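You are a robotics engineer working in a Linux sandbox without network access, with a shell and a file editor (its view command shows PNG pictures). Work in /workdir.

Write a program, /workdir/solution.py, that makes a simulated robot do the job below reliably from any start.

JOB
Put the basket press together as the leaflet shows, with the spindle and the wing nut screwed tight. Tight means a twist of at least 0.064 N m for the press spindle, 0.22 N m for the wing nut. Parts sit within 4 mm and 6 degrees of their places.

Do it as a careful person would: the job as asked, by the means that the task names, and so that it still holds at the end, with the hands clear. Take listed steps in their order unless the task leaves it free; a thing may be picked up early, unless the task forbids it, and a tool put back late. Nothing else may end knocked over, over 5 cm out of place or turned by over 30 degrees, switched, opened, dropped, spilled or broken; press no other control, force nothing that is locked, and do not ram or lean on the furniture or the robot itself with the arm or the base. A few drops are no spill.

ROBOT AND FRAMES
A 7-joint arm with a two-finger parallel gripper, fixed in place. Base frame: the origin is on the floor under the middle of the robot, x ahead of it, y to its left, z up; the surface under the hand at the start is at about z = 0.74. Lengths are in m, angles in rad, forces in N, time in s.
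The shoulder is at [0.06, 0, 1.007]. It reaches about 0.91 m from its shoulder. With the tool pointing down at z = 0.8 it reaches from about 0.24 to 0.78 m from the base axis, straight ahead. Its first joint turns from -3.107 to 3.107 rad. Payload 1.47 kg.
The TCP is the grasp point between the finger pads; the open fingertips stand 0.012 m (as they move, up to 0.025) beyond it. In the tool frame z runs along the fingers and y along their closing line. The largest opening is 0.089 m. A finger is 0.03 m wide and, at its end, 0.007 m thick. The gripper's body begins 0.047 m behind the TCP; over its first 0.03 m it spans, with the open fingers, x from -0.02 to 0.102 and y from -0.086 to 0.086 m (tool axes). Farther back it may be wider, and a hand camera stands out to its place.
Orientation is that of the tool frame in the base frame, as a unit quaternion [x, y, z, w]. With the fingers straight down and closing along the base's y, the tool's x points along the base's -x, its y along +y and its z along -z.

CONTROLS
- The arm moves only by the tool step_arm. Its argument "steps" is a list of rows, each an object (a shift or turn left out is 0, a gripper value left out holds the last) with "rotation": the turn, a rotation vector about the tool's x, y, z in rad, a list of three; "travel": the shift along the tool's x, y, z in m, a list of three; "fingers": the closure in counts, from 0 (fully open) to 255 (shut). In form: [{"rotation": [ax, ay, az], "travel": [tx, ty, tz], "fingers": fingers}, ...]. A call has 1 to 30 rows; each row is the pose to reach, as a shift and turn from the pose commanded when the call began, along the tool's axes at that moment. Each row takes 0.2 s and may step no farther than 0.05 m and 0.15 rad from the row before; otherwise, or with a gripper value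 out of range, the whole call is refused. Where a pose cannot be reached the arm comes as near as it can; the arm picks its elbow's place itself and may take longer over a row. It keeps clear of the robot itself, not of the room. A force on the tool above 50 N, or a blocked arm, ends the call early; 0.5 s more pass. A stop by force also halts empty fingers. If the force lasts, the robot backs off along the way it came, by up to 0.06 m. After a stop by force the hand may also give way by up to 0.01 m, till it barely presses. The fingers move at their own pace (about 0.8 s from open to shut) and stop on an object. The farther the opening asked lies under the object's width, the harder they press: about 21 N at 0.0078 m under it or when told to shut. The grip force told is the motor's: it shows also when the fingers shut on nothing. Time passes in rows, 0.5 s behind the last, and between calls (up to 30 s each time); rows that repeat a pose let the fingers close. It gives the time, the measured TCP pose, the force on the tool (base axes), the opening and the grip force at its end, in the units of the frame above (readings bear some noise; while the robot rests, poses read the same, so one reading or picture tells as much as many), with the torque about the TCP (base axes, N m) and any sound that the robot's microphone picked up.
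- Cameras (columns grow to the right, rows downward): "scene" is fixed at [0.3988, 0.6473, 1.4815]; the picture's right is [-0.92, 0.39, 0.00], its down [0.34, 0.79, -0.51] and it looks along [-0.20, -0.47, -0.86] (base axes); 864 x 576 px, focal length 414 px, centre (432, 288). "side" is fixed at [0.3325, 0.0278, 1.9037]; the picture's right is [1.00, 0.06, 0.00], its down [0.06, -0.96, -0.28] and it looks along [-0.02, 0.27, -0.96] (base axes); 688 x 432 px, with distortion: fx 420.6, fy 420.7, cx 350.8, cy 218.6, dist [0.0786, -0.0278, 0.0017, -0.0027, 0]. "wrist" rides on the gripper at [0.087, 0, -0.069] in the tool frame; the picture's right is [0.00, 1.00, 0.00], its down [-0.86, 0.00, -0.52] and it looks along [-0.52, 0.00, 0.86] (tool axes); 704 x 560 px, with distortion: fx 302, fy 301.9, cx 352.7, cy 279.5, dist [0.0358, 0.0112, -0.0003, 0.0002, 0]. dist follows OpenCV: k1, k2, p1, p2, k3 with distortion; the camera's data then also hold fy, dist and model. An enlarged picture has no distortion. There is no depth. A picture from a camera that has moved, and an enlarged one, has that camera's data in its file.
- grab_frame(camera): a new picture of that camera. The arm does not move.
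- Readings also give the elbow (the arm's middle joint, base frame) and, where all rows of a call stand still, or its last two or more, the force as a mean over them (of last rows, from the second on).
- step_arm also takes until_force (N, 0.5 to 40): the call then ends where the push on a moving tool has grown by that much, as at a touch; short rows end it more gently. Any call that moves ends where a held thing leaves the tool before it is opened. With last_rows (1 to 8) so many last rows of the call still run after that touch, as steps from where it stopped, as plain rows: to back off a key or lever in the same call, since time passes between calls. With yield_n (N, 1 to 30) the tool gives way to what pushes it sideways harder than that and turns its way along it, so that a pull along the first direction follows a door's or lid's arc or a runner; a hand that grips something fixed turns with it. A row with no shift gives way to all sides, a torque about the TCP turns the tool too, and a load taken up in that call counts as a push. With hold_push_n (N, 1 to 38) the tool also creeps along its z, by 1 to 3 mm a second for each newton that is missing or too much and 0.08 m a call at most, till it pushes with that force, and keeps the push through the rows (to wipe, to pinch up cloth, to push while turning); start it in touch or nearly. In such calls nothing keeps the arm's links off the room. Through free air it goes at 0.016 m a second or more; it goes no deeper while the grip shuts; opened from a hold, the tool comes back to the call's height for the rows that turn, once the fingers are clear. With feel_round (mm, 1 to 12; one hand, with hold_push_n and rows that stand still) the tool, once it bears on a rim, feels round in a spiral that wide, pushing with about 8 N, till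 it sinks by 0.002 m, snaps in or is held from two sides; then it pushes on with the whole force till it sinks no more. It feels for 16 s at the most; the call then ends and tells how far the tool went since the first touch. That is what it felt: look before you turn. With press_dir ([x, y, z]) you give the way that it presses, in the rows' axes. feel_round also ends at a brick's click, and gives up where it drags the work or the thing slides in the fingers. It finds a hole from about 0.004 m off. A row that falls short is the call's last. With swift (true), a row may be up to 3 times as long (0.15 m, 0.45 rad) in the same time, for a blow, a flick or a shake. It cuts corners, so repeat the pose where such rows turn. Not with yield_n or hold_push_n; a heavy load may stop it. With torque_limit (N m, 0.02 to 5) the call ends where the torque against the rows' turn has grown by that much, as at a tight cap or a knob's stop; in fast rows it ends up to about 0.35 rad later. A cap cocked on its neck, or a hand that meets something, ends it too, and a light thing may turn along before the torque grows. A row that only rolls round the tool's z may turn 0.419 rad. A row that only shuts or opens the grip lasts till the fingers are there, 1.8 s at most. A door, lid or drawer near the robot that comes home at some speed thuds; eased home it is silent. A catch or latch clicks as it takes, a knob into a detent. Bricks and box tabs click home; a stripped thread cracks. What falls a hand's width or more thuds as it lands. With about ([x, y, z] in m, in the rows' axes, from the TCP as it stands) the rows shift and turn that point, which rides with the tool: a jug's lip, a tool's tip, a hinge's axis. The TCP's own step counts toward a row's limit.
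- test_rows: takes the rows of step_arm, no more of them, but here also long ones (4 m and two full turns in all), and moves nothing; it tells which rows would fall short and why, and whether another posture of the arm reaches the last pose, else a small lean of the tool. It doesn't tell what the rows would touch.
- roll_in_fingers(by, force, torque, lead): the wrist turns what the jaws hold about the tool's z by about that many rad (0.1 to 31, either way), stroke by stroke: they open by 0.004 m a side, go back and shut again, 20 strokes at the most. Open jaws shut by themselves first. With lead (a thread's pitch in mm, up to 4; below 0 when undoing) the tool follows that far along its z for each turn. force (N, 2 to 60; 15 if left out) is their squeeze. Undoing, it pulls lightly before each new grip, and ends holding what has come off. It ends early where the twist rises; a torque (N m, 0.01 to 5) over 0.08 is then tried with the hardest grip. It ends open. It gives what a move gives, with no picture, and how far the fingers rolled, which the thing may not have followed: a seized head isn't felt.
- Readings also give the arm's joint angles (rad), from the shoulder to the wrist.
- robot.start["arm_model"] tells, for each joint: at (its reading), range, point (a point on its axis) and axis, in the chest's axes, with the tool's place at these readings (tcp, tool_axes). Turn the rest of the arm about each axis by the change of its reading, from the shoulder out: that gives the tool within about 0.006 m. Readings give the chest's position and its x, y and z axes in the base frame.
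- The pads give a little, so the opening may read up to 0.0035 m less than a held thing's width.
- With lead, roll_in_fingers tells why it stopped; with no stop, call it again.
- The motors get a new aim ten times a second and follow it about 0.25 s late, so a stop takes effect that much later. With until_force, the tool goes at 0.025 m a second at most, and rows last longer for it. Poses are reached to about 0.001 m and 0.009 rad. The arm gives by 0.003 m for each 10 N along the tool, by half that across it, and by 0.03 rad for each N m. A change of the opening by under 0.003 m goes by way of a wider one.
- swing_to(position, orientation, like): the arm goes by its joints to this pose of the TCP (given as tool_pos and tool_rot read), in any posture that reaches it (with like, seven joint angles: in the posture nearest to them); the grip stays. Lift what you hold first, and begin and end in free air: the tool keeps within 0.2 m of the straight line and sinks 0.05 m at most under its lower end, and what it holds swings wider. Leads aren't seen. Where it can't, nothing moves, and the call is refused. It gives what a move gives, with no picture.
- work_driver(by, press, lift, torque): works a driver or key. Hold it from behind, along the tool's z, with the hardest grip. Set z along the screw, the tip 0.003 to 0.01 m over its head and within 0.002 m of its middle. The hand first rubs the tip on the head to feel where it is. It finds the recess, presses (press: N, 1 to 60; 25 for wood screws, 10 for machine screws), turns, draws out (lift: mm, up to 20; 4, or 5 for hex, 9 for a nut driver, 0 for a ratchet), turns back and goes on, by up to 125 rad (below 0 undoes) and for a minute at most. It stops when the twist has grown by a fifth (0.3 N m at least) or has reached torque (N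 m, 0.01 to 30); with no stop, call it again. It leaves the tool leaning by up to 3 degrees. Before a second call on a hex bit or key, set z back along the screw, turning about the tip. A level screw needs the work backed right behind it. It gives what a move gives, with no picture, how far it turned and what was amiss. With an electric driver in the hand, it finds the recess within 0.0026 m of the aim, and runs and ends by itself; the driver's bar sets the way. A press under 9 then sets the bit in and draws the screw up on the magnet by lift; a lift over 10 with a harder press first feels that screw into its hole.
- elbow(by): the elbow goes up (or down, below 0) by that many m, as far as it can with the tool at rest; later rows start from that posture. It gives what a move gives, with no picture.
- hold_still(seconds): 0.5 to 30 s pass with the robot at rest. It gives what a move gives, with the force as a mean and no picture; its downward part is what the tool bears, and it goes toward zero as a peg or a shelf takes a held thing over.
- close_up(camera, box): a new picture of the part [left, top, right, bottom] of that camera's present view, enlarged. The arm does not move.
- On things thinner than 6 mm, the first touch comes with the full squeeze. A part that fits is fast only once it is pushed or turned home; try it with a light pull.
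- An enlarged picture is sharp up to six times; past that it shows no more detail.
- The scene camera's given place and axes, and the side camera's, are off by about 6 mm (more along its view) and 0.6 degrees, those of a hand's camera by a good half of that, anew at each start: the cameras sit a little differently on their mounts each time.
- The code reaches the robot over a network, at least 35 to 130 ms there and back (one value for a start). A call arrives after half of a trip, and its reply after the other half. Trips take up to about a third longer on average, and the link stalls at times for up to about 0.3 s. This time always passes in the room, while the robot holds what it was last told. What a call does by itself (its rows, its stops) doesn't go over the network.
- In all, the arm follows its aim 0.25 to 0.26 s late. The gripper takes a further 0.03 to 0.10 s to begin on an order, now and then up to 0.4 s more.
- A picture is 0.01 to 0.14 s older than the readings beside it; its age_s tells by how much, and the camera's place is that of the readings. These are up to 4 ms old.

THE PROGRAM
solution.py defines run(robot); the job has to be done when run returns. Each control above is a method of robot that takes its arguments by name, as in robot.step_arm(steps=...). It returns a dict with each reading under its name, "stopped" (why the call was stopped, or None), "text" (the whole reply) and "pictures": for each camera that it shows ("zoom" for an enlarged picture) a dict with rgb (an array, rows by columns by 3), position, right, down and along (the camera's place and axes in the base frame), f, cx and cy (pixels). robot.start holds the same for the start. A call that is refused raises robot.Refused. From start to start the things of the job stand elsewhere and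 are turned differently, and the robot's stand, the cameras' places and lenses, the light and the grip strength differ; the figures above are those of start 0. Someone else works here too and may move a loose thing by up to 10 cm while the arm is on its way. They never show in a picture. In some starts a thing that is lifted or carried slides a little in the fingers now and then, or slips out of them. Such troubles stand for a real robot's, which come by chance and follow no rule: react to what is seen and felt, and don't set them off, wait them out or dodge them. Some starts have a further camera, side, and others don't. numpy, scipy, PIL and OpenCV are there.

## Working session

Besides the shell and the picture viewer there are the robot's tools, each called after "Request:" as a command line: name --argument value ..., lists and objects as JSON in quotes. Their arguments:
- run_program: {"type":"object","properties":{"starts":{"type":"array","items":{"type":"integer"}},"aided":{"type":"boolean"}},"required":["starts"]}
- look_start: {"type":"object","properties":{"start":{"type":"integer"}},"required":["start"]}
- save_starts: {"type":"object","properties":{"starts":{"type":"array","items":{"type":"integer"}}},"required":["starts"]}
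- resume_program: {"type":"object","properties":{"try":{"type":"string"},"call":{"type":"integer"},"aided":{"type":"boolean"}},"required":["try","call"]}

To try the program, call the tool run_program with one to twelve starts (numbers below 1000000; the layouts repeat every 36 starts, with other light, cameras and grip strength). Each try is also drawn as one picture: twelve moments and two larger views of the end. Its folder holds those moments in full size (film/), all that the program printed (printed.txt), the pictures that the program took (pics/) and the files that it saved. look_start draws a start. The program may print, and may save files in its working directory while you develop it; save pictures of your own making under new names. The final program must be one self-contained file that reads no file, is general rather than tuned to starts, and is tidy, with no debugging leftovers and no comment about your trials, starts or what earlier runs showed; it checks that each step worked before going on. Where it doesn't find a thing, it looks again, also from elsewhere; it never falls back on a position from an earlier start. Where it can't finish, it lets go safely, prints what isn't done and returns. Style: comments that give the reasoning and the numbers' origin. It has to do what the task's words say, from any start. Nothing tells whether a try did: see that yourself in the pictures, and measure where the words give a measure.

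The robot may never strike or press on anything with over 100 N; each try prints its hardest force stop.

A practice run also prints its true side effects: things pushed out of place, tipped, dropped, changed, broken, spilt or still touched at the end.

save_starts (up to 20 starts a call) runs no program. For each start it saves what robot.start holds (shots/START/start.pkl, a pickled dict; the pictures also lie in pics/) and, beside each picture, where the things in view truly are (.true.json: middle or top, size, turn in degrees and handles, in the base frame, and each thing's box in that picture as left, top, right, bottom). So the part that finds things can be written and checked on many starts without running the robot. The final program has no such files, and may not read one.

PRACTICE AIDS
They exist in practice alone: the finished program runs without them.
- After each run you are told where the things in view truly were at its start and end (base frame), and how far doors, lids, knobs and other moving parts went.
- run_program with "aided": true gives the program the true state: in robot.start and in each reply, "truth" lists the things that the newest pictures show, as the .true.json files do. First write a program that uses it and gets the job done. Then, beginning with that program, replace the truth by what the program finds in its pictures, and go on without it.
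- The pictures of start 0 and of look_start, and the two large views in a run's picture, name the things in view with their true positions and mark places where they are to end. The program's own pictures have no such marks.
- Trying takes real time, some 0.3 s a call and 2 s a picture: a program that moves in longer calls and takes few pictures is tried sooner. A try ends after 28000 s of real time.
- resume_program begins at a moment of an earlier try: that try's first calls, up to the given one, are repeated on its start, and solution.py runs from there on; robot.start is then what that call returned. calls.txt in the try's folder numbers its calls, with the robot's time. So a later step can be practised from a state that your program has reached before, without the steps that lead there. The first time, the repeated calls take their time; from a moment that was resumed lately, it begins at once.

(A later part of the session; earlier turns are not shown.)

Request:
run_program --starts '[192,193,194,195,196,197,198,199,200,201,202,203]'

```text
start 192: the program ran to its end; ended at 1295 s after 665 calls; force stops 0; side effects: none; picture: runs/039_start192/film.png
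truly, at the start (base frame, m): press pan middle [0.523, 0.264, 0.773], turned -45.0 degrees; oak stave middle [0.146, 0.454, 0.801], turned -60.0 degrees; oak stave middle [0.17, 0.415, 0.801], turned -60.0 degrees; oak stave middle [0.193, 0.375, 0.801], turned -60.0 degrees; oak stave middle [0.216, 0.335, 0.801], turned -60.0 degrees; oak stave middle [0.239, 0.296, 0.801], turned -60.0 degrees; oak stave middle [0.263, 0.256, 0.801], turned -60.0 degrees; oak stave middle [0.202, 0.487, 0.801], turned -60.0 degrees; oak stave middle [0.225, 0.447, 0.801], turned -60.0 degrees; oak stave middle [0.248, 0.407, 0.801], turned -60.0 degrees; oak stave middle [0.271, 0.368, 0.801], turned -60.0 degrees; oak stave middle [0.295, 0.328, 0.801], turned -60.0 degrees; oak stave middle [0.318, 0.288, 0.801], turned -60.0 degrees; press hoop middle [0.37, 0.548, 0.747], turned -32.0 degrees; drain disc middle [0.811, 0.032, 0.752], turned 29.0 degrees; press follower middle [0.685, 0.134, 0.777], turned 145.0 degrees
truly, at the end (base frame, m): press pan middle [0.523, 0.264, 0.773], turned -45.0 degrees; oak stave middle [0.545, 0.21, 0.84], turned -165.0 degrees; oak stave middle [0.485, 0.226, 0.84], turned 135.0 degrees; oak stave middle [0.469, 0.253, 0.84], turned -75.0 degrees; oak stave middle [0.589, 0.253, 0.84], turned -105.0 degrees; oak stave middle [0.573, 0.314, 0.84], turned 136.0 degrees; oak stave middle [0.589, 0.285, 0.84], turned -75.0 degrees; oak stave middle [0.513, 0.209, 0.84], turned 165.0 degrees; oak stave middle [0.485, 0.313, 0.84], turned -135.0 degrees; oak stave middle [0.513, 0.329, 0.84], turned -165.0 degrees; oak stave middle [0.573, 0.226, 0.84], turned -134.0 degrees; oak stave middle [0.469, 0.285, 0.84], turned 75.0 degrees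; oak stave middle [0.545, 0.329, 0.84], turned 165.0 degrees; press hoop middle [0.529, 0.269, 0.886], turned 135.0 degrees; drain disc middle [0.529, 0.27, 0.797], turned 59.0 degrees; press follower middle [0.529, 0.269, 0.846], turned 161.0 degrees
stave 5: dropped on purpose
stave 5: dropped on purpose
stave 6: dropped on purpose
stave 6: stopped in row 4: the force on the tool changed by as much as was asked
stave 11: the stave has moved
stave 12: the stave doesn't go down
the follower: dropped on purpose
the lower block: dropped on purpose
the wing nut: dropped on purpose
LOST the wing nut the wing nut is nowhere to be seen

start 193: the program ran to its end; ended at 1172 s after 660 calls; force stops 0; side effects: none; picture: runs/039_start193/film.png
truly, at the start (base frame, m): press pan middle [0.477, -0.23, 0.773], turned -92.0 degrees; oak stave middle [0.333, 0.2, 0.801], turned -89.0 degrees; oak stave middle [0.334, 0.154, 0.801], turned -89.0 degrees; oak stave middle [0.334, 0.108, 0.801], turned -89.0 degrees; oak stave middle [0.335, 0.062, 0.801], turned -89.0 degrees; oak stave middle [0.336, 0.016, 0.801], turned -89.0 degrees; oak stave middle [0.336, -0.03, 0.801], turned -89.0 degrees; oak stave middle [0.397, 0.201, 0.801], turned -89.0 degrees; oak stave middle [0.397, 0.155, 0.801], turned -89.0 degrees; oak stave middle [0.398, 0.109, 0.801], turned -89.0 degrees; oak stave middle [0.399, 0.063, 0.801], turned -89.0 degrees; oak stave middle [0.4, 0.017, 0.801], turned -89.0 degrees; oak stave middle [0.4, -0.029, 0.801], turned -89.0 degrees; press hoop middle [0.574, 0.04, 0.747], turned 134.0 degrees; drain disc middle [0.554, -0.63, 0.752], turned 7.0 degrees; press follower middle [0.581, -0.472, 0.777], turned -172.0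 degrees
truly, at the end (base frame, m): press pan middle [0.477, -0.23, 0.773], turned -92.0 degrees; oak stave middle [0.456, -0.175, 0.84], turned -153.0 degrees; oak stave middle [0.539, -0.201, 0.84], turned 118.0 degrees; oak stave middle [0.513, -0.284, 0.84], turned -152.0 degrees; oak stave middle [0.432, -0.197, 0.84], turned 58.0 degrees; oak stave middle [0.537, -0.263, 0.84], turned -123.0 degrees; oak stave middle [0.546, -0.233, 0.84], turned -93.0 degrees; oak stave middle [0.43, -0.259, 0.84], turned 118.0 degrees; oak stave middle [0.487, -0.168, 0.84], turned 178.0 degrees; oak stave middle [0.452, -0.282, 0.84], turned 148.0 degrees; oak stave middle [0.518, -0.178, 0.84], turned 148.0 degrees; oak stave middle [0.482, -0.291, 0.84], turned 178.0 degrees; oak stave middle [0.423, -0.228, 0.84], turned -92.0 degrees; press hoop middle [0.484, -0.227, 0.887], turned 88.0 degrees; drain disc middle [0.485, -0.231, 0.797], turned 33.0 degrees; press follower middle [0.485, -0.23, 0.846], turned -114.0 degrees
the drain disc: dropped on purpose
stave 3: dropped on purpose
stave 5: dropped on purpose
stave 6: dropped on purpose
stave 10: the stave has moved
the upper block: dropped on purpose
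the washer: dropped on purpose
the wing nut: dropped on purpose

start 194: the program ran to its end; ended at 894 s after 479 calls; force stops 0; side effects: none; picture: runs/039_start194/film.png
truly, at the start (base frame, m): press pan middle [0.491, 0.251, 0.773], turned -48.0 degrees; oak stave middle [0.094, 0.479, 0.801], turned -58.0 degrees; oak stave middle [0.119, 0.44, 0.801], turned -58.0 degrees; oak stave middle [0.143, 0.401, 0.801], turned -58.0 degrees; oak stave middle [0.168, 0.362, 0.801], turned -58.0 degrees; oak stave middle [0.193, 0.323, 0.801], turned -58.0 degrees; oak stave middle [0.217, 0.284, 0.801], turned -58.0 degrees; oak stave middle [0.148, 0.513, 0.801], turned -58.0 degrees; oak stave middle [0.173, 0.474, 0.801], turned -58.0 degrees; oak stave middle [0.198, 0.435, 0.801], turned -58.0 degrees; oak stave middle [0.222, 0.396, 0.801], turned -58.0 degrees; oak stave middle [0.247, 0.358, 0.801], turned -58.0 degrees; oak stave middle [0.272, 0.319, 0.801], turned -58.0 degrees; press hoop middle [0.372, 0.536, 0.747], turned -14.0 degrees; drain disc middle [0.83, 0.063, 0.752], turned 119.0 degrees; press follower middle [0.706, 0.154, 0.777], turned 35.0 degrees
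truly, at the end (base frame, m): press pan middle [0.491, 0.251, 0.773], turned -48.0 degrees; oak stave middle [0.452, 0.215, 0.84], turned 132.0 degrees; oak stave middle [0.51, 0.195, 0.84], turned -168.0 degrees; oak stave middle [0.539, 0.21, 0.84], turned -138.0 degrees; oak stave middle [0.516, 0.315, 0.84], turned 162.0 degrees; oak stave middle [0.558, 0.27, 0.84], turned -78.0 degrees; oak stave middle [0.543, 0.298, 0.84], turned 132.0 degrees; oak stave middle [0.437, 0.243, 0.84], turned -78.0 degrees; oak stave middle [0.478, 0.197, 0.84], turned 162.0 degrees; oak stave middle [0.438, 0.276, 0.84], turned -108.0 degrees; oak stave middle [0.456, 0.302, 0.84], turned -138.0 degrees; oak stave middle [0.484, 0.317, 0.84], turned -168.0 degrees; oak stave middle [0.556, 0.237, 0.84], turned -108.0 degrees; press hoop middle [0.497, 0.255, 0.887], turned -47.0 degrees; drain disc middle [0.498, 0.257, 0.797], turned 149.0 degrees; press follower middle [0.497, 0.257, 0.846], turned 77.0 degrees
the drain disc: the drain disc has moved
stave 5: dropped on purpose
stave 10: dropped on purpose
stave 11: dropped on purpose
the lower block: dropped on purpose
LOST the lower block the block is nowhere to be seen

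start 195: the program ran to its end; ended at 1864 s after 806 calls; force stops 0; side effects: bp rack tipped; bp rack on the floor; bp stave5 on the floor; picture: runs/039_start195/film.png
truly, at the start (base frame, m): press pan middle [0.553, 0.341, 0.773], turned -45.0 degrees; oak stave middle [0.144, 0.491, 0.801], turned -30.0 degrees; oak stave middle [0.184, 0.468, 0.801], turned -30.0 degrees; oak stave middle [0.224, 0.445, 0.801], turned -30.0 degrees; oak stave middle [0.264, 0.422, 0.801], turned -30.0 degrees; oak stave middle [0.304, 0.399, 0.801], turned -30.0 degrees; oak stave middle [0.344, 0.376, 0.801], turned -30.0 degrees; oak stave middle [0.176, 0.546, 0.801], turned -30.0 degrees; oak stave middle [0.216, 0.523, 0.801], turned -30.0 degrees; oak stave middle [0.256, 0.5, 0.801], turned -30.0 degrees; oak stave middle [0.296, 0.478, 0.801], turned -30.0 degrees; oak stave middle [0.336, 0.455, 0.801], turned -30.0 degrees; oak stave middle [0.376, 0.432, 0.801], turned -30.0 degrees; press hoop middle [0.421, 0.606, 0.747], turned -72.0 degrees; drain disc middle [0.808, 0.026, 0.752], turned 105.0 degrees; press follower middle [0.763, 0.209, 0.777], turned -40.0 degrees
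truly, at the end (base frame, m): press pan middle [0.553, 0.341, 0.773], turned -45.0 degrees; oak stave middle [0.169, 0.116, 0.052], turned 107.0 degrees; oak stave middle [0.619, 0.331, 0.84], turned -105.0 degrees; oak stave middle [0.575, 0.407, 0.84], turned 165.0 degrees; oak stave middle [0.602, 0.391, 0.84], turned 135.0 degrees; oak stave middle [0.086, 0.237, 0.006], turned -38.0 degrees; oak stave middle [0.619, 0.362, 0.84], turned 105.0 degrees; oak stave middle [0.498, 0.363, 0.84], turned -105.0 degrees; oak stave middle [0.575, 0.287, 0.84], turned -165.0 degrees; oak stave middle [0.514, 0.391, 0.84], turned -135.0 degrees; oak stave middle [0.7, 0.357, 0.746], turned -176.0 degrees; oak stave middle [0.543, 0.407, 0.84], turned 15.0 degrees; oak stave middle [0.603, 0.302, 0.84], turned 45.0 degrees; press hoop middle [0.559, 0.347, 0.886], turned 135.0 degrees; drain disc middle [0.558, 0.347, 0.797], turned 135.0 degrees; press follower middle [0.558, 0.347, 0.846], turned -28.0 degrees
stave 1: dropped on purpose
LOST stave 1 the stave is nowhere to be seen
stave 6: dropped on purpose
stave 7: dropped on purpose
stave 11: the stave doesn't go down
stave 11: the stave and its place don't keep still
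stave 11: the stave doesn't go down
stave 11: the stave doesn't go down
stave 11: the stave doesn't go down
stave 11: the stave and its place don't keep still
LOST stave 11 the rack is nowhere to be seen
LOST stave 12 the rack is nowhere to be seen
the follower: dropped on purpose
the lower block: dropped on purpose
the wing nut: dropped on purpose

start 196: the program ran to its end; ended at 2051 s after 1286 calls; force stops 16, the hardest at 77 N; side effects: bp stave2 on the floor; picture: runs/039_start196/film.png
truly, at the start (base frame, m): press pan middle [0.511, -0.242, 0.773], turned -87.0 degrees; oak stave middle [0.324, 0.135, 0.801], turned -82.0 degrees; oak stave middle [0.33, 0.09, 0.801], turned -82.0 degrees; oak stave middle [0.337, 0.044, 0.801], turned -82.0 degrees; oak stave middle [0.344, -0.001, 0.801], turned -82.0 degrees; oak stave middle [0.351, -0.047, 0.801], turned -82.0 degrees; oak stave middle [0.357, -0.092, 0.801], turned -82.0 degrees; oak stave middle [0.387, 0.144, 0.801], turned -82.0 degrees; oak stave middle [0.394, 0.099, 0.801], turned -82.0 degrees; oak stave middle [0.4, 0.053, 0.801], turned -82.0 degrees; oak stave middle [0.407, 0.008, 0.801], turned -82.0 degrees; oak stave middle [0.414, -0.038, 0.801], turned -82.0 degrees; oak stave middle [0.421, -0.083, 0.801], turned -82.0 degrees; press hoop middle [0.601, 0.02, 0.747], turned -164.0 degrees; drain disc middle [0.552, -0.589, 0.752], turned -80.0 degrees; press follower middle [0.626, -0.422, 0.777], turned 89.0 degrees
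truly, at the end (base frame, m): press pan middle [0.511, -0.242, 0.773], turned -87.0 degrees; oak stave middle [0.584, -0.236, 0.841], turned 93.0 degrees; oak stave middle [0.208, 0.183, 0.006], turned -105.0 degrees; oak stave middle [0.571, -0.271, 0.84], turned 63.0 degrees; oak stave middle [0.552, -0.294, 0.84], turned 33.0 degrees; oak stave middle [0.544, -0.249, 0.811], turned -37.0 degrees; oak stave middle [0.522, -0.304, 0.84], turned 3.0 degrees; oak stave middle [0.232, -0.041, 0.774], turned 88.0 degrees; oak stave middle [0.225, 0.157, 0.823], turned 100.0 degrees; oak stave middle [0.255, -0.081, 0.801], turned -79.0 degrees; oak stave middle [0.315, -0.064, 0.774], turned -79.0 degrees; oak stave middle [0.212, 0.146, 0.801], turned 100.0 degrees; oak stave middle [0.29, 0.158, 0.774], turned 97.0 degrees; press hoop middle [0.606, -0.203, 0.794], turned 76.0 degrees; drain disc middle [0.519, -0.241, 0.797], turned -62.0 degrees; press follower middle [0.626, -0.422, 0.777], turned 89.0 degrees
ch as was asked
stave 11: stopped in row 6: the force on the tool changed by as much as was asked
stave 11: stopped in row 6: the force on the tool changed by as much as was asked
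stave 11: the arm fell short
stave 11: the arm fell short
stave 11: the arm fell short
stave 11: stopped in row 1: the force on the tool changed by as much as was asked
stave 11: the arm fell short
stave 11: stopped in row 1: the force on the tool changed by as much as was asked
stave 11: stopped in row 1: the force on the tool changed by as much as was asked
stave 11: stopped in row 1: the force on the tool changed by as much as was asked
stave 11: stopped in row 1: the force on the tool changed by as much as was asked
stave 11: stopped in row 1: the force on the tool changed by as much as was asked
LOST stave 11 too many mishaps with stave 11
stave 12: stopped in row 6: the force on the tool changed by as much as was asked
stave 12: stopped in row 6: the force on the tool changed by as much as was asked
stave 12: stopped in row 6: the force on the tool changed by as much as was asked
stave 12: the arm fell short
stave 12: the stave doesn't sit in the fingers as it was taken
stave 12: stopped in row 1: the force on the tool changed by as much as was asked
stave 12: stopped in row 27: the force on the tool passed its limit at 56 N (the readings are from after the stop)
stave 12: stopped in row 3: the force on the tool passed its limit at 69 N (the readings are from after the stop)
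stave 12: stopped in row 1: the force on the tool changed by as much as was asked
stave 12: stopped in row 1: the force on the tool changed by as much as was asked
stave 12: stopped in row 1: the force on the tool changed by as much as was asked
stave 12: stopped in row 1: the force on the tool changed by as much as was asked
stave 12: stopped in row 27: the force on the tool passed its limit at 62 N (the readings are from after the stop)
LOST stave 12 too many mishaps with stave 12
the hoop: dropped on purpose
the hoop: the fingers missed the hoop
the hoop: the fingers missed the hoop
the hoop: the fingers missed the hoop
the hoop: the fingers missed the hoop
the hoop: the fingers missed the hoop
the hoop: the fingers missed the hoop
the hoop: the fingers missed the hoop
the hoop: the fingers missed the hoop
the hoop: the fingers missed the hoop
the hoop: the fingers missed the hoop
the hoop: the fingers missed the hoop
the hoop: the fingers missed the hoop
LOST the hoop too many mishaps with the hoop

start 197: the program ran to its end; ended at 806 s after 454 calls; force stops 0; side effects: bp stave7 on the floor; picture: runs/039_start197/film.png
truly, at the start (base frame, m): press pan middle [0.375, 0.335, 0.773], turned 142.0 degrees; oak stave middle [0.075, 0.615, 0.801], turned -56.0 degrees; oak stave middle [0.1, 0.577, 0.801], turned -56.0 degrees; oak stave middle [0.126, 0.539, 0.801], turned -56.0 degrees; oak stave middle [0.151, 0.5, 0.801], turned -56.0 degrees; oak stave middle [0.177, 0.462, 0.801], turned -56.0 degrees; oak stave middle [0.202, 0.424, 0.801], turned -56.0 degrees; oak stave middle [0.128, 0.651, 0.801], turned -56.0 degrees; oak stave middle [0.154, 0.613, 0.801], turned -56.0 degrees; oak stave middle [0.179, 0.574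, 0.801], turned -56.0 degrees; oak stave middle [0.205, 0.536, 0.801], turned -56.0 degrees; oak stave middle [0.23, 0.497, 0.801], turned -56.0 degrees; oak stave middle [0.255, 0.459, 0.801], turned -56.0 degrees; press hoop middle [0.408, 0.687, 0.747], turned -120.0 degrees; drain disc middle [0.786, 0.085, 0.752], turned 9.0 degrees; press follower middle [0.673, 0.316, 0.777], turned 19.0 degrees
truly, at the end (base frame, m): press pan middle [0.375, 0.335, 0.773], turned 142.0 degrees; oak stave middle [0.309, 0.338, 0.84], turned -98.0 degrees; oak stave middle [0.321, 0.368, 0.84], turned -128.0 degrees; oak stave middle [0.347, 0.386, 0.84], turned -158.0 degrees; oak stave middle [0.379, 0.39, 0.84], turned 172.0 degrees; oak stave middle [0.409, 0.377, 0.84], turned 141.0 degrees; oak stave middle [0.362, 0.268, 0.84], turned -8.0 degrees; oak stave middle [0.521, 0.025, 0.011], turned -13.0 degrees; oak stave middle [0.313, 0.306, 0.84], turned 113.0 degrees; oak stave middle [0.392, 0.272, 0.84], turned -158.0 degrees; oak stave middle [0.418, 0.291, 0.84], turned -128.0 degrees; oak stave middle [0.43, 0.32, 0.84], turned -98.0 degrees; oak stave middle [0.427, 0.351, 0.84], turned -68.0 degrees; press hoop middle [0.367, 0.33, 0.887], turned 142.0 degrees; drain disc middle [0.371, 0.329, 0.797], turned 61.0 degrees; press follower middle [0.37, 0.329, 0.846], turned 100.0 degrees
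stave 1: dropped on purpose
stave 10: dropped on purpose
stave 10: dropped on purpose
LOST stave 10 the stave is nowhere to be seen
the spindle: dropped on purpose
LOST the spindle the spindle stands where the hand can't take it

start 198: the program ran to its end; ended at 1628 s after 930 calls; force stops 0; side effects: bp follower is still touched; picture: runs/039_start198/film.png
truly, at the start (base frame, m): press pan middle [0.552, 0.251, 0.773], turned -133.0 degrees; oak stave middle [0.166, 0.443, 0.801], turned -57.0 degrees; oak stave middle [0.191, 0.404, 0.801], turned -57.0 degrees; oak stave middle [0.216, 0.366, 0.801], turned -57.0 degrees; oak stave middle [0.241, 0.327, 0.801], turned -57.0 degrees; oak stave middle [0.266, 0.288, 0.801], turned -57.0 degrees; oak stave middle [0.291, 0.25, 0.801], turned -57.0 degrees; oak stave middle [0.22, 0.478, 0.801], turned -57.0 degrees; oak stave middle [0.245, 0.439, 0.801], turned -57.0 degrees; oak stave middle [0.27, 0.4, 0.801], turned -57.0 degrees; oak stave middle [0.295, 0.362, 0.801], turned -57.0 degrees; oak stave middle [0.32, 0.323, 0.801], turned -57.0 degrees; oak stave middle [0.345, 0.285, 0.801], turned -57.0 degrees; press hoop middle [0.446, 0.526, 0.747], turned 142.0 degrees; drain disc middle [0.87, 0.012, 0.752], turned -91.0 degrees; press follower middle [0.736, 0.14, 0.777], turned -39.0 degrees
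truly, at the end (base frame, m): press pan middle [0.552, 0.251, 0.773], turned -133.0 degrees; oak stave middle [0.178, 0.405, 0.774], turned -57.0 degrees; oak stave middle [0.557, 0.268, 0.81], turned -136.0 degrees; oak stave middle [0.571, 0.307, 0.84], turned 167.0 degrees; oak stave middle [0.618, 0.232, 0.84], turned -103.0 degrees; oak stave middle [0.602, 0.29, 0.84], turned 136.0 degrees; oak stave middle [0.617, 0.263, 0.84], turned -73.0 degrees; oak stave middle [0.544, 0.185, 0.84], turned 167.0 degrees; oak stave middle [0.513, 0.287, 0.84], turned -133.0 degrees; oak stave middle [0.354, 0.377, 0.795], turned -83.0 degrees; oak stave middle [0.576, 0.186, 0.84], turned -163.0 degrees; oak stave middle [0.54, 0.304, 0.84], turned -163.0 degrees; oak stave middle [0.603, 0.203, 0.84], turned -134.0 degrees; press hoop middle [0.561, 0.242, 0.894], turned 45.0 degrees; drain disc middle [0.56, 0.244, 0.797], turned -30.0 degrees; press follower middle [0.559, 0.233, 0.85], turned -103.0 degrees
stave 7: dropped on purpose
LOST stave 7 the stave is nowhere to be seen
stave 9: dropped on purpose
stave 9: dropped on purpose
LOST stave 9 the stave is nowhere to be seen
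stave 10: stopped in row 2: the force on the tool changed by as much as was asked
stave 10: stopped in row 2: the force on the tool changed by as much as was asked
stave 10: stopped in row 2: the force on the tool changed by as much as was asked
stave 10: stopped in row 3: the force on the tool changed by as much as was asked
stave 10: stopped in row 2: the force on the tool changed by as much as was asked
stave 10: stopped in row 2: the force on the tool changed by as much as was asked
stave 10: stopped in row 2: the force on the tool changed by as much as was asked
stave 10: stopped in row 2: the force on the tool changed by as much as was asked
stave 10: stopped in row 2: the force on the tool changed by as much as was asked
stave 10: stopped in row 2: the force on the tool changed by as much as was asked
stave 10: stopped in row 2: the force on the tool changed by as much as was asked
stave 10: stopped in row 2: the force on the tool changed by as much as was asked
stave 10: stopped in row 2: the force on the tool changed by as much as was asked
stave 10: stopped in row 2: the force on the tool changed by as much as was asked
LOST stave 10 too many mishaps with stave 10
stave 11: stopped in row 2: the force on the tool changed by as much as was asked
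stave 11: stopped in row 2: the force on the tool changed by as much as was asked
stave 11: stopped in row 2: the force on the tool changed by as much as was asked
stave 11: stopped in row 2: the force on the tool changed by as much as was asked
stave 11: stopped in row 2: the force on the tool changed by as much as was asked
stave 11: stopped in row 2: the force on the tool changed by as much as was asked
stave 11: stopped in row 2: the force on the tool changed by as much as was asked
stave 11: stopped in row 2: the force on the tool changed by as much as was asked
the follower: stopped in row 4: the force on the tool changed by as much as was asked
the follower: stopped in row 4: the force on the tool changed by as much as was asked
the follower: stopped in row 4: the force on the tool changed by as much as was asked
LOST the follower too many mishaps with the follower

start 199: the program ran to its end; ended at 1245 s after 847 calls; force stops 0; side effects: bp follower is still touched; picture: runs/039_start199/film.png
truly, at the start (base frame, m): press pan middle [0.592, 0.211, 0.773], turned -88.0 degrees; oak stave middle [0.342, 0.525, 0.801], turned -90.0 degrees; oak stave middle [0.342, 0.479, 0.801], turned -90.0 degrees; oak stave middle [0.342, 0.433, 0.801], turned -90.0 degrees; oak stave middle [0.342, 0.387, 0.801], turned -90.0 degrees; oak stave middle [0.342, 0.341, 0.801], turned -90.0 degrees; oak stave middle [0.342, 0.295, 0.801], turned -90.0 degrees; oak stave middle [0.406, 0.525, 0.801], turned -90.0 degrees; oak stave middle [0.406, 0.479, 0.801], turned -90.0 degrees; oak stave middle [0.406, 0.433, 0.801], turned -90.0 degrees; oak stave middle [0.406, 0.387, 0.801], turned -90.0 degrees; oak stave middle [0.406, 0.341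, 0.801], turned -90.0 degrees; oak stave middle [0.406, 0.295, 0.801], turned -90.0 degrees; press hoop middle [0.733, 0.442, 0.747], turned -6.0 degrees; drain disc middle [0.611, -0.126, 0.752], turned 174.0 degrees; press follower middle [0.637, 0.021, 0.777], turned -101.0 degrees
truly, at the end (base frame, m): press pan middle [0.592, 0.211, 0.773], turned -88.0 degrees; oak stave middle [0.34, 0.483, 0.779], turned -24.0 degrees; oak stave middle [0.567, 0.264, 0.84], turned -148.0 degrees; oak stave middle [0.383, 0.434, 0.823], turned -91.0 degrees; oak stave middle [0.655, 0.182, 0.84], turned -117.0 degrees; oak stave middle [0.662, 0.213, 0.84], turned -88.0 degrees; oak stave middle [0.653, 0.244, 0.84], turned 122.0 degrees; oak stave middle [0.336, 0.526, 0.845], turned -91.0 degrees; oak stave middle [0.52, 0.415, 0.746], turned -166.0 degrees; oak stave middle [0.401, 0.433, 0.801], turned -91.0 degrees; oak stave middle [0.633, 0.158, 0.84], turned -148.0 degrees; oak stave middle [0.598, 0.273, 0.84], turned -178.0 degrees; oak stave middle [0.629, 0.266, 0.84], turned 152.0 degrees; press hoop middle [0.6, 0.211, 0.886], turned 92.0 degrees; drain disc middle [0.601, 0.209, 0.797], turned -153.0 degrees; press follower middle [0.501, 0.06, 0.791], turned -85.0 degrees
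11: stopped in row 4: the force on the tool changed by as much as was asked
stave 11: stopped in row 4: the force on the tool changed by as much as was asked
stave 11: stopped in row 4: the force on the tool changed by as much as was asked
stave 11: stopped in row 4: the force on the tool changed by as much as was asked
stave 11: stopped in row 4: the force on the tool changed by as much as was asked
stave 11: stopped in row 4: the force on the tool changed by as much as was asked
stave 11: stopped in row 4: the force on the tool changed by as much as was asked
stave 11: stopped in row 4: the force on the tool changed by as much as was asked
stave 11: stopped in row 4: the force on the tool changed by as much as was asked
stave 11: stopped in row 4: the force on the tool changed by as much as was asked
LOST stave 11 too many mishaps with stave 11
stave 12: the stave doesn't sit in the fingers as it was taken
stave 12: the stave doesn't sit in the fingers as it was taken
stave 12: the stave doesn't sit in the fingers as it was taken
stave 12: the stave doesn't sit in the fingers as it was taken
stave 12: the stave doesn't sit in the fingers as it was taken
stave 12: the stave doesn't sit in the fingers as it was taken
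stave 12: the stave doesn't sit in the fingers as it was taken
stave 12: the stave doesn't sit in the fingers as it was taken
stave 12: the stave doesn't sit in the fingers as it was taken
stave 12: the stave doesn't sit in the fingers as it was taken
stave 12: the stave doesn't sit in the fingers as it was taken
stave 12: the stave doesn't sit in the fingers as it was taken
stave 12: the stave doesn't sit in the fingers as it was taken
stave 12: the stave doesn't sit in the fingers as it was taken
LOST stave 12 too many mishaps with stave 12
the follower: dropped on purpose
the follower: the follower has moved
the follower: the follower has moved
the follower: the follower has moved
the follower: the follower has moved
the follower: the follower has moved
the follower: stopped in row 3: the force on the tool changed by as much as was asked
the follower: the follower has moved
the follower: the follower has moved
the follower: the follower has moved
the follower: the follower has moved
the follower: stopped in row 3: the force on the tool changed by as much as was asked
the follower: the follower has moved
the follower: stopped in row 3: the force on the tool changed by as much as was asked
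LOST the follower too many mishaps with the follower

start 200: the program ran to its end; ended at 899 s after 500 calls; force stops 0; side effects: none; picture: runs/039_start200/film.png
truly, at the start (base frame, m): press pan middle [0.541, 0.27, 0.773], turned 135.0 degrees; oak stave middle [0.149, 0.422, 0.801], turned -41.0 degrees; oak stave middle [0.184, 0.392, 0.801], turned -41.0 degrees; oak stave middle [0.219, 0.361, 0.801], turned -41.0 degrees; oak stave middle [0.254, 0.331, 0.801], turned -41.0 degrees; oak stave middle [0.289, 0.301, 0.801], turned -41.0 degrees; oak stave middle [0.323, 0.271, 0.801], turned -41.0 degrees; oak stave middle [0.191, 0.47, 0.801], turned -41.0 degrees; oak stave middle [0.226, 0.44, 0.801], turned -41.0 degrees; oak stave middle [0.261, 0.41, 0.801], turned -41.0 degrees; oak stave middle [0.296, 0.38, 0.801], turned -41.0 degrees; oak stave middle [0.331, 0.35, 0.801], turned -41.0 degrees; oak stave middle [0.365, 0.32, 0.801], turned -41.0 degrees; press hoop middle [0.342, 0.579, 0.747], turned 67.0 degrees; drain disc middle [0.862, 0.076, 0.752], turned 29.0 degrees; press follower middle [0.75, 0.185, 0.777], turned -65.0 degrees
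truly, at the end (base frame, m): press pan middle [0.541, 0.27, 0.773], turned 135.0 degrees; oak stave middle [0.551, 0.324, 0.84], turned 165.0 degrees; oak stave middle [0.491, 0.22, 0.84], turned 135.0 degrees; oak stave middle [0.595, 0.248, 0.84], turned -105.0 degrees; oak stave middle [0.579, 0.308, 0.84], turned 135.0 degrees; oak stave middle [0.475, 0.28, 0.84], turned -105.0 degrees; oak stave middle [0.595, 0.28, 0.84], turned 105.0 degrees; oak stave middle [0.475, 0.248, 0.84], turned -75.0 degrees; oak stave middle [0.519, 0.204, 0.84], turned 165.0 degrees; oak stave middle [0.491, 0.307, 0.84], turned -135.0 degrees; oak stave middle [0.551, 0.204, 0.84], turned -165.0 degrees; oak stave middle [0.519, 0.323, 0.84], turned 15.0 degrees; oak stave middle [0.579, 0.22, 0.84], turned 45.0 degrees; press hoop middle [0.535, 0.264, 0.886], turned -45.0 degrees; drain disc middle [0.534, 0.263, 0.797], turned -2.0 degrees; press follower middle [0.536, 0.264, 0.846], turned -1.0 degrees
the drain disc: dropped on purpose
stave 2: dropped on purpose
stave 4: dropped on purpose
stave 11: dropped on purpose
the follower: dropped on purpose
the lower block: the block has moved
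the lower block: dropped on purpose
LOST the lower block the block is nowhere to be seen

start 201: the program ran to its end; ended at 1037 s after 519 calls; force stops 0; side effects: none; picture: runs/039_start201/film.png
truly, at the start (base frame, m): press pan middle [0.47, 0.2, 0.773], turned -43.0 degrees; oak stave middle [0.086, 0.424, 0.801], turned -38.0 degrees; oak stave middle [0.122, 0.396, 0.801], turned -38.0 degrees; oak stave middle [0.158, 0.367, 0.801], turned -38.0 degrees; oak stave middle [0.194, 0.339, 0.801], turned -38.0 degrees; oak stave middle [0.23, 0.31, 0.801], turned -38.0 degrees; oak stave middle [0.266, 0.282, 0.801], turned -38.0 degrees; oak stave middle [0.126, 0.474, 0.801], turned -38.0 degrees; oak stave middle [0.162, 0.446, 0.801], turned -38.0 degrees; oak stave middle [0.198, 0.417, 0.801], turned -38.0 degrees; oak stave middle [0.234, 0.389, 0.801], turned -38.0 degrees; oak stave middle [0.27, 0.36, 0.801], turned -38.0 degrees; oak stave middle [0.306, 0.332, 0.801], turned -38.0 degrees; press hoop middle [0.361, 0.496, 0.747], turned -48.0 degrees; drain disc middle [0.832, 0.055, 0.752], turned 36.0 degrees; press follower middle [0.597, 0.351, 0.777], turned -129.0 degrees
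truly, at the end (base frame, m): press pan middle [0.47, 0.2, 0.773], turned -43.0 degrees; oak stave middle [0.457, 0.265, 0.84], turned -163.0 degrees; oak stave middle [0.537, 0.189, 0.841], turned -103.0 degrees; oak stave middle [0.158, 0.368, 0.801], turned -39.0 degrees; oak stave middle [0.517, 0.251, 0.84], turned 137.0 degrees; oak stave middle [0.535, 0.224, 0.84], turned -73.0 degrees; oak stave middle [0.254, 0.263, 0.811], turned -38.0 degrees; oak stave middle [0.461, 0.145, 0.84], turned 167.0 degrees; oak stave middle [0.357, 0.305, 0.746], turned -169.0 degrees; oak stave middle [0.428, 0.246, 0.84], turned -133.0 degrees; oak stave middle [0.494, 0.147, 0.84], turned -163.0 degrees; oak stave middle [0.52, 0.164, 0.84], turned -133.0 degrees; oak stave middle [0.489, 0.266, 0.84], turned -13.0 degrees; press hoop middle [0.497, 0.251, 0.847], turned 153.0 degrees; drain disc middle [0.473, 0.206, 0.797], turned 71.0 degrees; press follower middle [0.597, 0.351, 0.777], turned -129.0 degrees
the drain disc: the fingers missed the drain disc
the drain disc: the drain disc has moved
the drain disc: dropped on purpose
stave 1: dropped on purpose
LOST stave 1 the stave is nowhere to be seen
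stave 4: dropped on purpose
LOST stave 4 the stave is nowhere to be seen
stave 11: dropped on purpose
LOST stave 11 the stave stands where the hand can't take it
the hoop: dropped on purpose
the hoop: the fingers missed the hoop
the hoop: the fingers missed the hoop
the hoop: the fingers missed the hoop
the hoop: the fingers missed the hoop
the hoop: the fingers missed the hoop
the hoop: the fingers missed the hoop
the hoop: the fingers missed the hoop
the hoop: the fingers missed the hoop
the hoop: the fingers missed the hoop
the hoop: the fingers missed the hoop
the hoop: the fingers missed the hoop
the hoop: the fingers missed the hoop
LOST the hoop too many mishaps with the hoop

start 202: the program ran to its end; ended at 1006 s after 509 calls; force stops 0; side effects: none; picture: runs/039_start202/film.png
truly, at the start (base frame, m): press pan middle [0.579, 0.32, 0.773], turned -51.0 degrees; oak stave middle [0.158, 0.491, 0.801], turned -33.0 degrees; oak stave middle [0.196, 0.466, 0.801], turned -33.0 degrees; oak stave middle [0.235, 0.441, 0.801], turned -33.0 degrees; oak stave middle [0.274, 0.416, 0.801], turned -33.0 degrees; oak stave middle [0.312, 0.391, 0.801], turned -33.0 degrees; oak stave middle [0.351, 0.367, 0.801], turned -33.0 degrees; oak stave middle [0.192, 0.545, 0.801], turned -33.0 degrees; oak stave middle [0.231, 0.52, 0.801], turned -33.0 degrees; oak stave middle [0.27, 0.495, 0.801], turned -33.0 degrees; oak stave middle [0.308, 0.47, 0.801], turned -33.0 degrees; oak stave middle [0.347, 0.445, 0.801], turned -33.0 degrees; oak stave middle [0.386, 0.42, 0.801], turned -33.0 degrees; press hoop middle [0.367, 0.604, 0.747], turned 132.0 degrees; drain disc middle [0.877, 0.123, 0.752], turned -51.0 degrees; press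 follower middle [0.776, 0.247, 0.777], turned -54.0 degrees
truly, at the end (base frame, m): press pan middle [0.579, 0.32, 0.773], turned -51.0 degrees; oak stave middle [0.562, 0.266, 0.84], turned 158.0 degrees; oak stave middle [0.643, 0.302, 0.84], turned -111.0 degrees; oak stave middle [0.608, 0.382, 0.84], turned 159.0 degrees; oak stave middle [0.571, 0.341, 0.809], turned -56.0 degrees; oak stave middle [0.633, 0.363, 0.84], turned -51.0 degrees; oak stave middle [0.646, 0.334, 0.84], turned 99.0 degrees; oak stave middle [0.527, 0.347, 0.84], turned -112.0 degrees; oak stave middle [0.594, 0.262, 0.84], turned -171.0 degrees; oak stave middle [0.547, 0.373, 0.84], turned -141.0 degrees; oak stave middle [0.576, 0.386, 0.84], turned -171.0 degrees; oak stave middle [0.303, 0.429, 0.774], turned -89.0 degrees; oak stave middle [0.624, 0.276, 0.84], turned 39.0 degrees; press hoop middle [0.585, 0.324, 0.886], turned -51.0 degrees; drain disc middle [0.586, 0.324, 0.797], turned -27.0 degrees; press follower middle [0.594, 0.317, 0.849], turned -40.0 degrees
stave 2: dropped on purpose
LOST stave 2 the stave stands where the hand can't take it
stave 3: the stave doesn't go down
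stave 3: the stave doesn't go down
stave 3: the stave doesn't go down
stave 3: the stave doesn't go down
stave 3: the stave doesn't go down
stave 3: the stave doesn't go down
stave 6: dropped on purpose
stave 6: dropped on purpose
LOST stave 6 the stave stands where the hand can't take it
LOST the follower the follower is nowhere to be seen

start 203: the program ran to its end; ended at 1294 s after 763 calls; force stops 0; side effects: none; picture: runs/039_start203/film.png
truly, at the start (base frame, m): press pan middle [0.491, 0.046, 0.773], turned -73.0 degrees; oak stave middle [0.461, 0.454, 0.801], turned -94.0 degrees; oak stave middle [0.458, 0.409, 0.801], turned -94.0 degrees; oak stave middle [0.455, 0.363, 0.801], turned -94.0 degrees; oak stave middle [0.452, 0.317, 0.801], turned -94.0 degrees; oak stave middle [0.449, 0.271, 0.801], turned -94.0 degrees; oak stave middle [0.446, 0.225, 0.801], turned -94.0 degrees; oak stave middle [0.525, 0.45, 0.801], turned -94.0 degrees; oak stave middle [0.522, 0.404, 0.801], turned -94.0 degrees; oak stave middle [0.519, 0.359, 0.801], turned -94.0 degrees; oak stave middle [0.516, 0.313, 0.801], turned -94.0 degrees; oak stave middle [0.513, 0.267, 0.801], turned -94.0 degrees; oak stave middle [0.51, 0.221, 0.801], turned -94.0 degrees; press hoop middle [0.763, 0.297, 0.747], turned 76.0 degrees; drain disc middle [0.656, -0.352, 0.752], turned 163.0 degrees; press follower middle [0.667, -0.198, 0.777], turned -100.0 degrees
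truly, at the end (base frame, m): press pan middle [0.491, 0.046, 0.773], turned -73.0 degrees; oak stave middle [0.481, 0.107, 0.84], turned -163.0 degrees; oak stave middle [0.513, 0.108, 0.84], turned 167.0 degrees; oak stave middle [0.542, 0.093, 0.84], turned 138.0 degrees; oak stave middle [0.56, 0.033, 0.84], turned -104.0 degrees; oak stave middle [0.559, 0.066, 0.84], turned 107.0 degrees; oak stave middle [0.457, 0.003, 0.84], turned 137.0 degrees; oak stave middle [0.454, 0.09, 0.84], turned -133.0 degrees; oak stave middle [0.485, -0.012, 0.84], turned 166.0 degrees; oak stave middle [0.517, -0.012, 0.84], turned -163.0 degrees; oak stave middle [0.545, 0.005, 0.84], turned -133.0 degrees; oak stave middle [0.631, 0.228, 0.759], turned 158.0 degrees; oak stave middle [0.667, 0.23, 0.746], turned 157.0 degrees; press hoop middle [0.5, 0.048, 0.887], turned -73.0 degrees; drain disc middle [0.499, 0.047, 0.797], turned -151.0 degrees; press follower middle [0.5, 0.048, 0.846], turned -83.0 degrees
stave 1: dropped on purpose
stave 2: dropped on purpose
stave 3: dropped on purpose
LOST stave 3 the stave is nowhere to be seen
stave 4: the stave has moved
stave 12: stopped in row 3: the force on the tool changed by as much as was asked
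stave 12: stopped in row 3: the force on the tool changed by as much as was asked
stave 12: stopped in row 3: the force on the tool changed by as much as was asked
stave 12: stopped in row 3: the force on the tool changed by as much as was asked
stave 12: stopped in row 3: the force on the tool changed by as much as was asked
stave 12: stopped in row 3: the force on the tool changed by as much as was asked
stave 12: stopped in row 3: the force on the tool changed by as much as was asked
stave 12: stopped in row 3: the force on the tool changed by as much as was asked
stave 12: stopped in row 3: the force on the tool changed by as much as was asked
stave 12: stopped in row 3: the force on the tool changed by as much as was asked
stave 12: stopped in row 3: the force on the tool changed by as much as was asked
stave 12: stopped in row 3: the force on the tool changed by as much as was asked
stave 12: stopped in row 3: the force on the tool changed by as much as was asked
stave 12: stopped in row 3: the force on the tool changed by as much as was asked
LOST stave 12 too many mishaps with stave 12
the spindle: dropped on purpose
the spindle: stopped in row 3: the force on the tool changed by as much as was asked
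the upper block: dropped on purpose
the upper block: the fingers missed the block
the upper block: the fingers missed the block
the upper block: the fingers missed the block
the upper block: the fingers missed the block
the upper block: the fingers missed the block
the upper block: the fingers missed the block
the upper block: the fingers missed the block
the upper block: the fingers missed the block
the upper block: the fingers missed the block
the upper block: the fingers missed the block
the upper block: the fingers missed the block
the upper block: the fingers missed the block
LOST the upper block too many mishaps with the upper block
```

```bash
cd /workdir; ls; ls dev dev/src runs | head -150; wc -l dev/src/*.py
```

```text
dev
pics
runs
shots
solution.py
start0
dev:
a.jpg
b.jpg
base0.py
build.py
c.jpg
cal23.pkl
d.jpg
d1.py
devtail.py
e.jpg
e1.py
e2.py
e3.py
e4.py
e5.py
e6.py
e7.py
e8.py
e9.py
ed.py
fit0.py
h.py
held.pkl
held_res.pkl
io0.py
kin0.py
last.sh
lastpics.py
leaf.png
lib.py
m_pan.py
m_rest.py
m_scene0.jpg
m_scene1.jpg
m_scene2.jpg
m_scene3.jpg
m_side0.jpg
m_side1.jpg
m_side2.jpg
m_side3.jpg
m_st.py
mont.py
pics.py
seated.pkl
show.py
slides.py
src
src_v1
src_v2
src_v3
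src_v4
src_v5
src_v6
src_v7
stats.py
t1.py
t10.py
t11.py
t12.py
t13.py
t14.py
t15.py
t16.py
t17.py
t18.py
t19.py
t2.py
t20.py
t21.py
t22.py
t23.py
t24.py
t25.py
t26.py
t27.py
t28.py
t29.py
t3.py
t30.py
t31.py
t32.py
t33.py
t34.py
t35.py
t36.py
t37.py
t38.py
t39.py
t4.py
t40.py
t41.py
t5.py
t6.py
t7.py
t8.py
t9.py
top23.jpg
top29.jpg
truth.py
x1.py
x10.py
x2.py
x3.py
x4.py
x5.py
x6.py
x7.py
x8.py
x9.py

dev/src:
10_geometry.py
20_parts.py
30_vision.py
40_bench.py
50_arm.py
60_plan.py
70_job.py
80_press.py

runs:
002_start1
004_start7
005_start23
006_start23
007_start23
007_start59
008_start23
009_start23
010_start23
012_start16
013_start0
013_start1
013_start10
013_start19
013_start20
013_start27
013_start28
013_start29
013_start31
013_start32
013_start35
013_start9
014_start23
015_start23
016_start0
016_start23
016_start27
016_start32
   187 dev/src/10_geometry.py
   265 dev/src/20_parts.py
   266 dev/src/30_vision.py
   274 dev/src/40_bench.py
   154 dev/src/50_arm.py
   237 dev/src/60_plan.py
   387 dev/src/70_job.py
   255 dev/src/80_press.py
  2025 total
```

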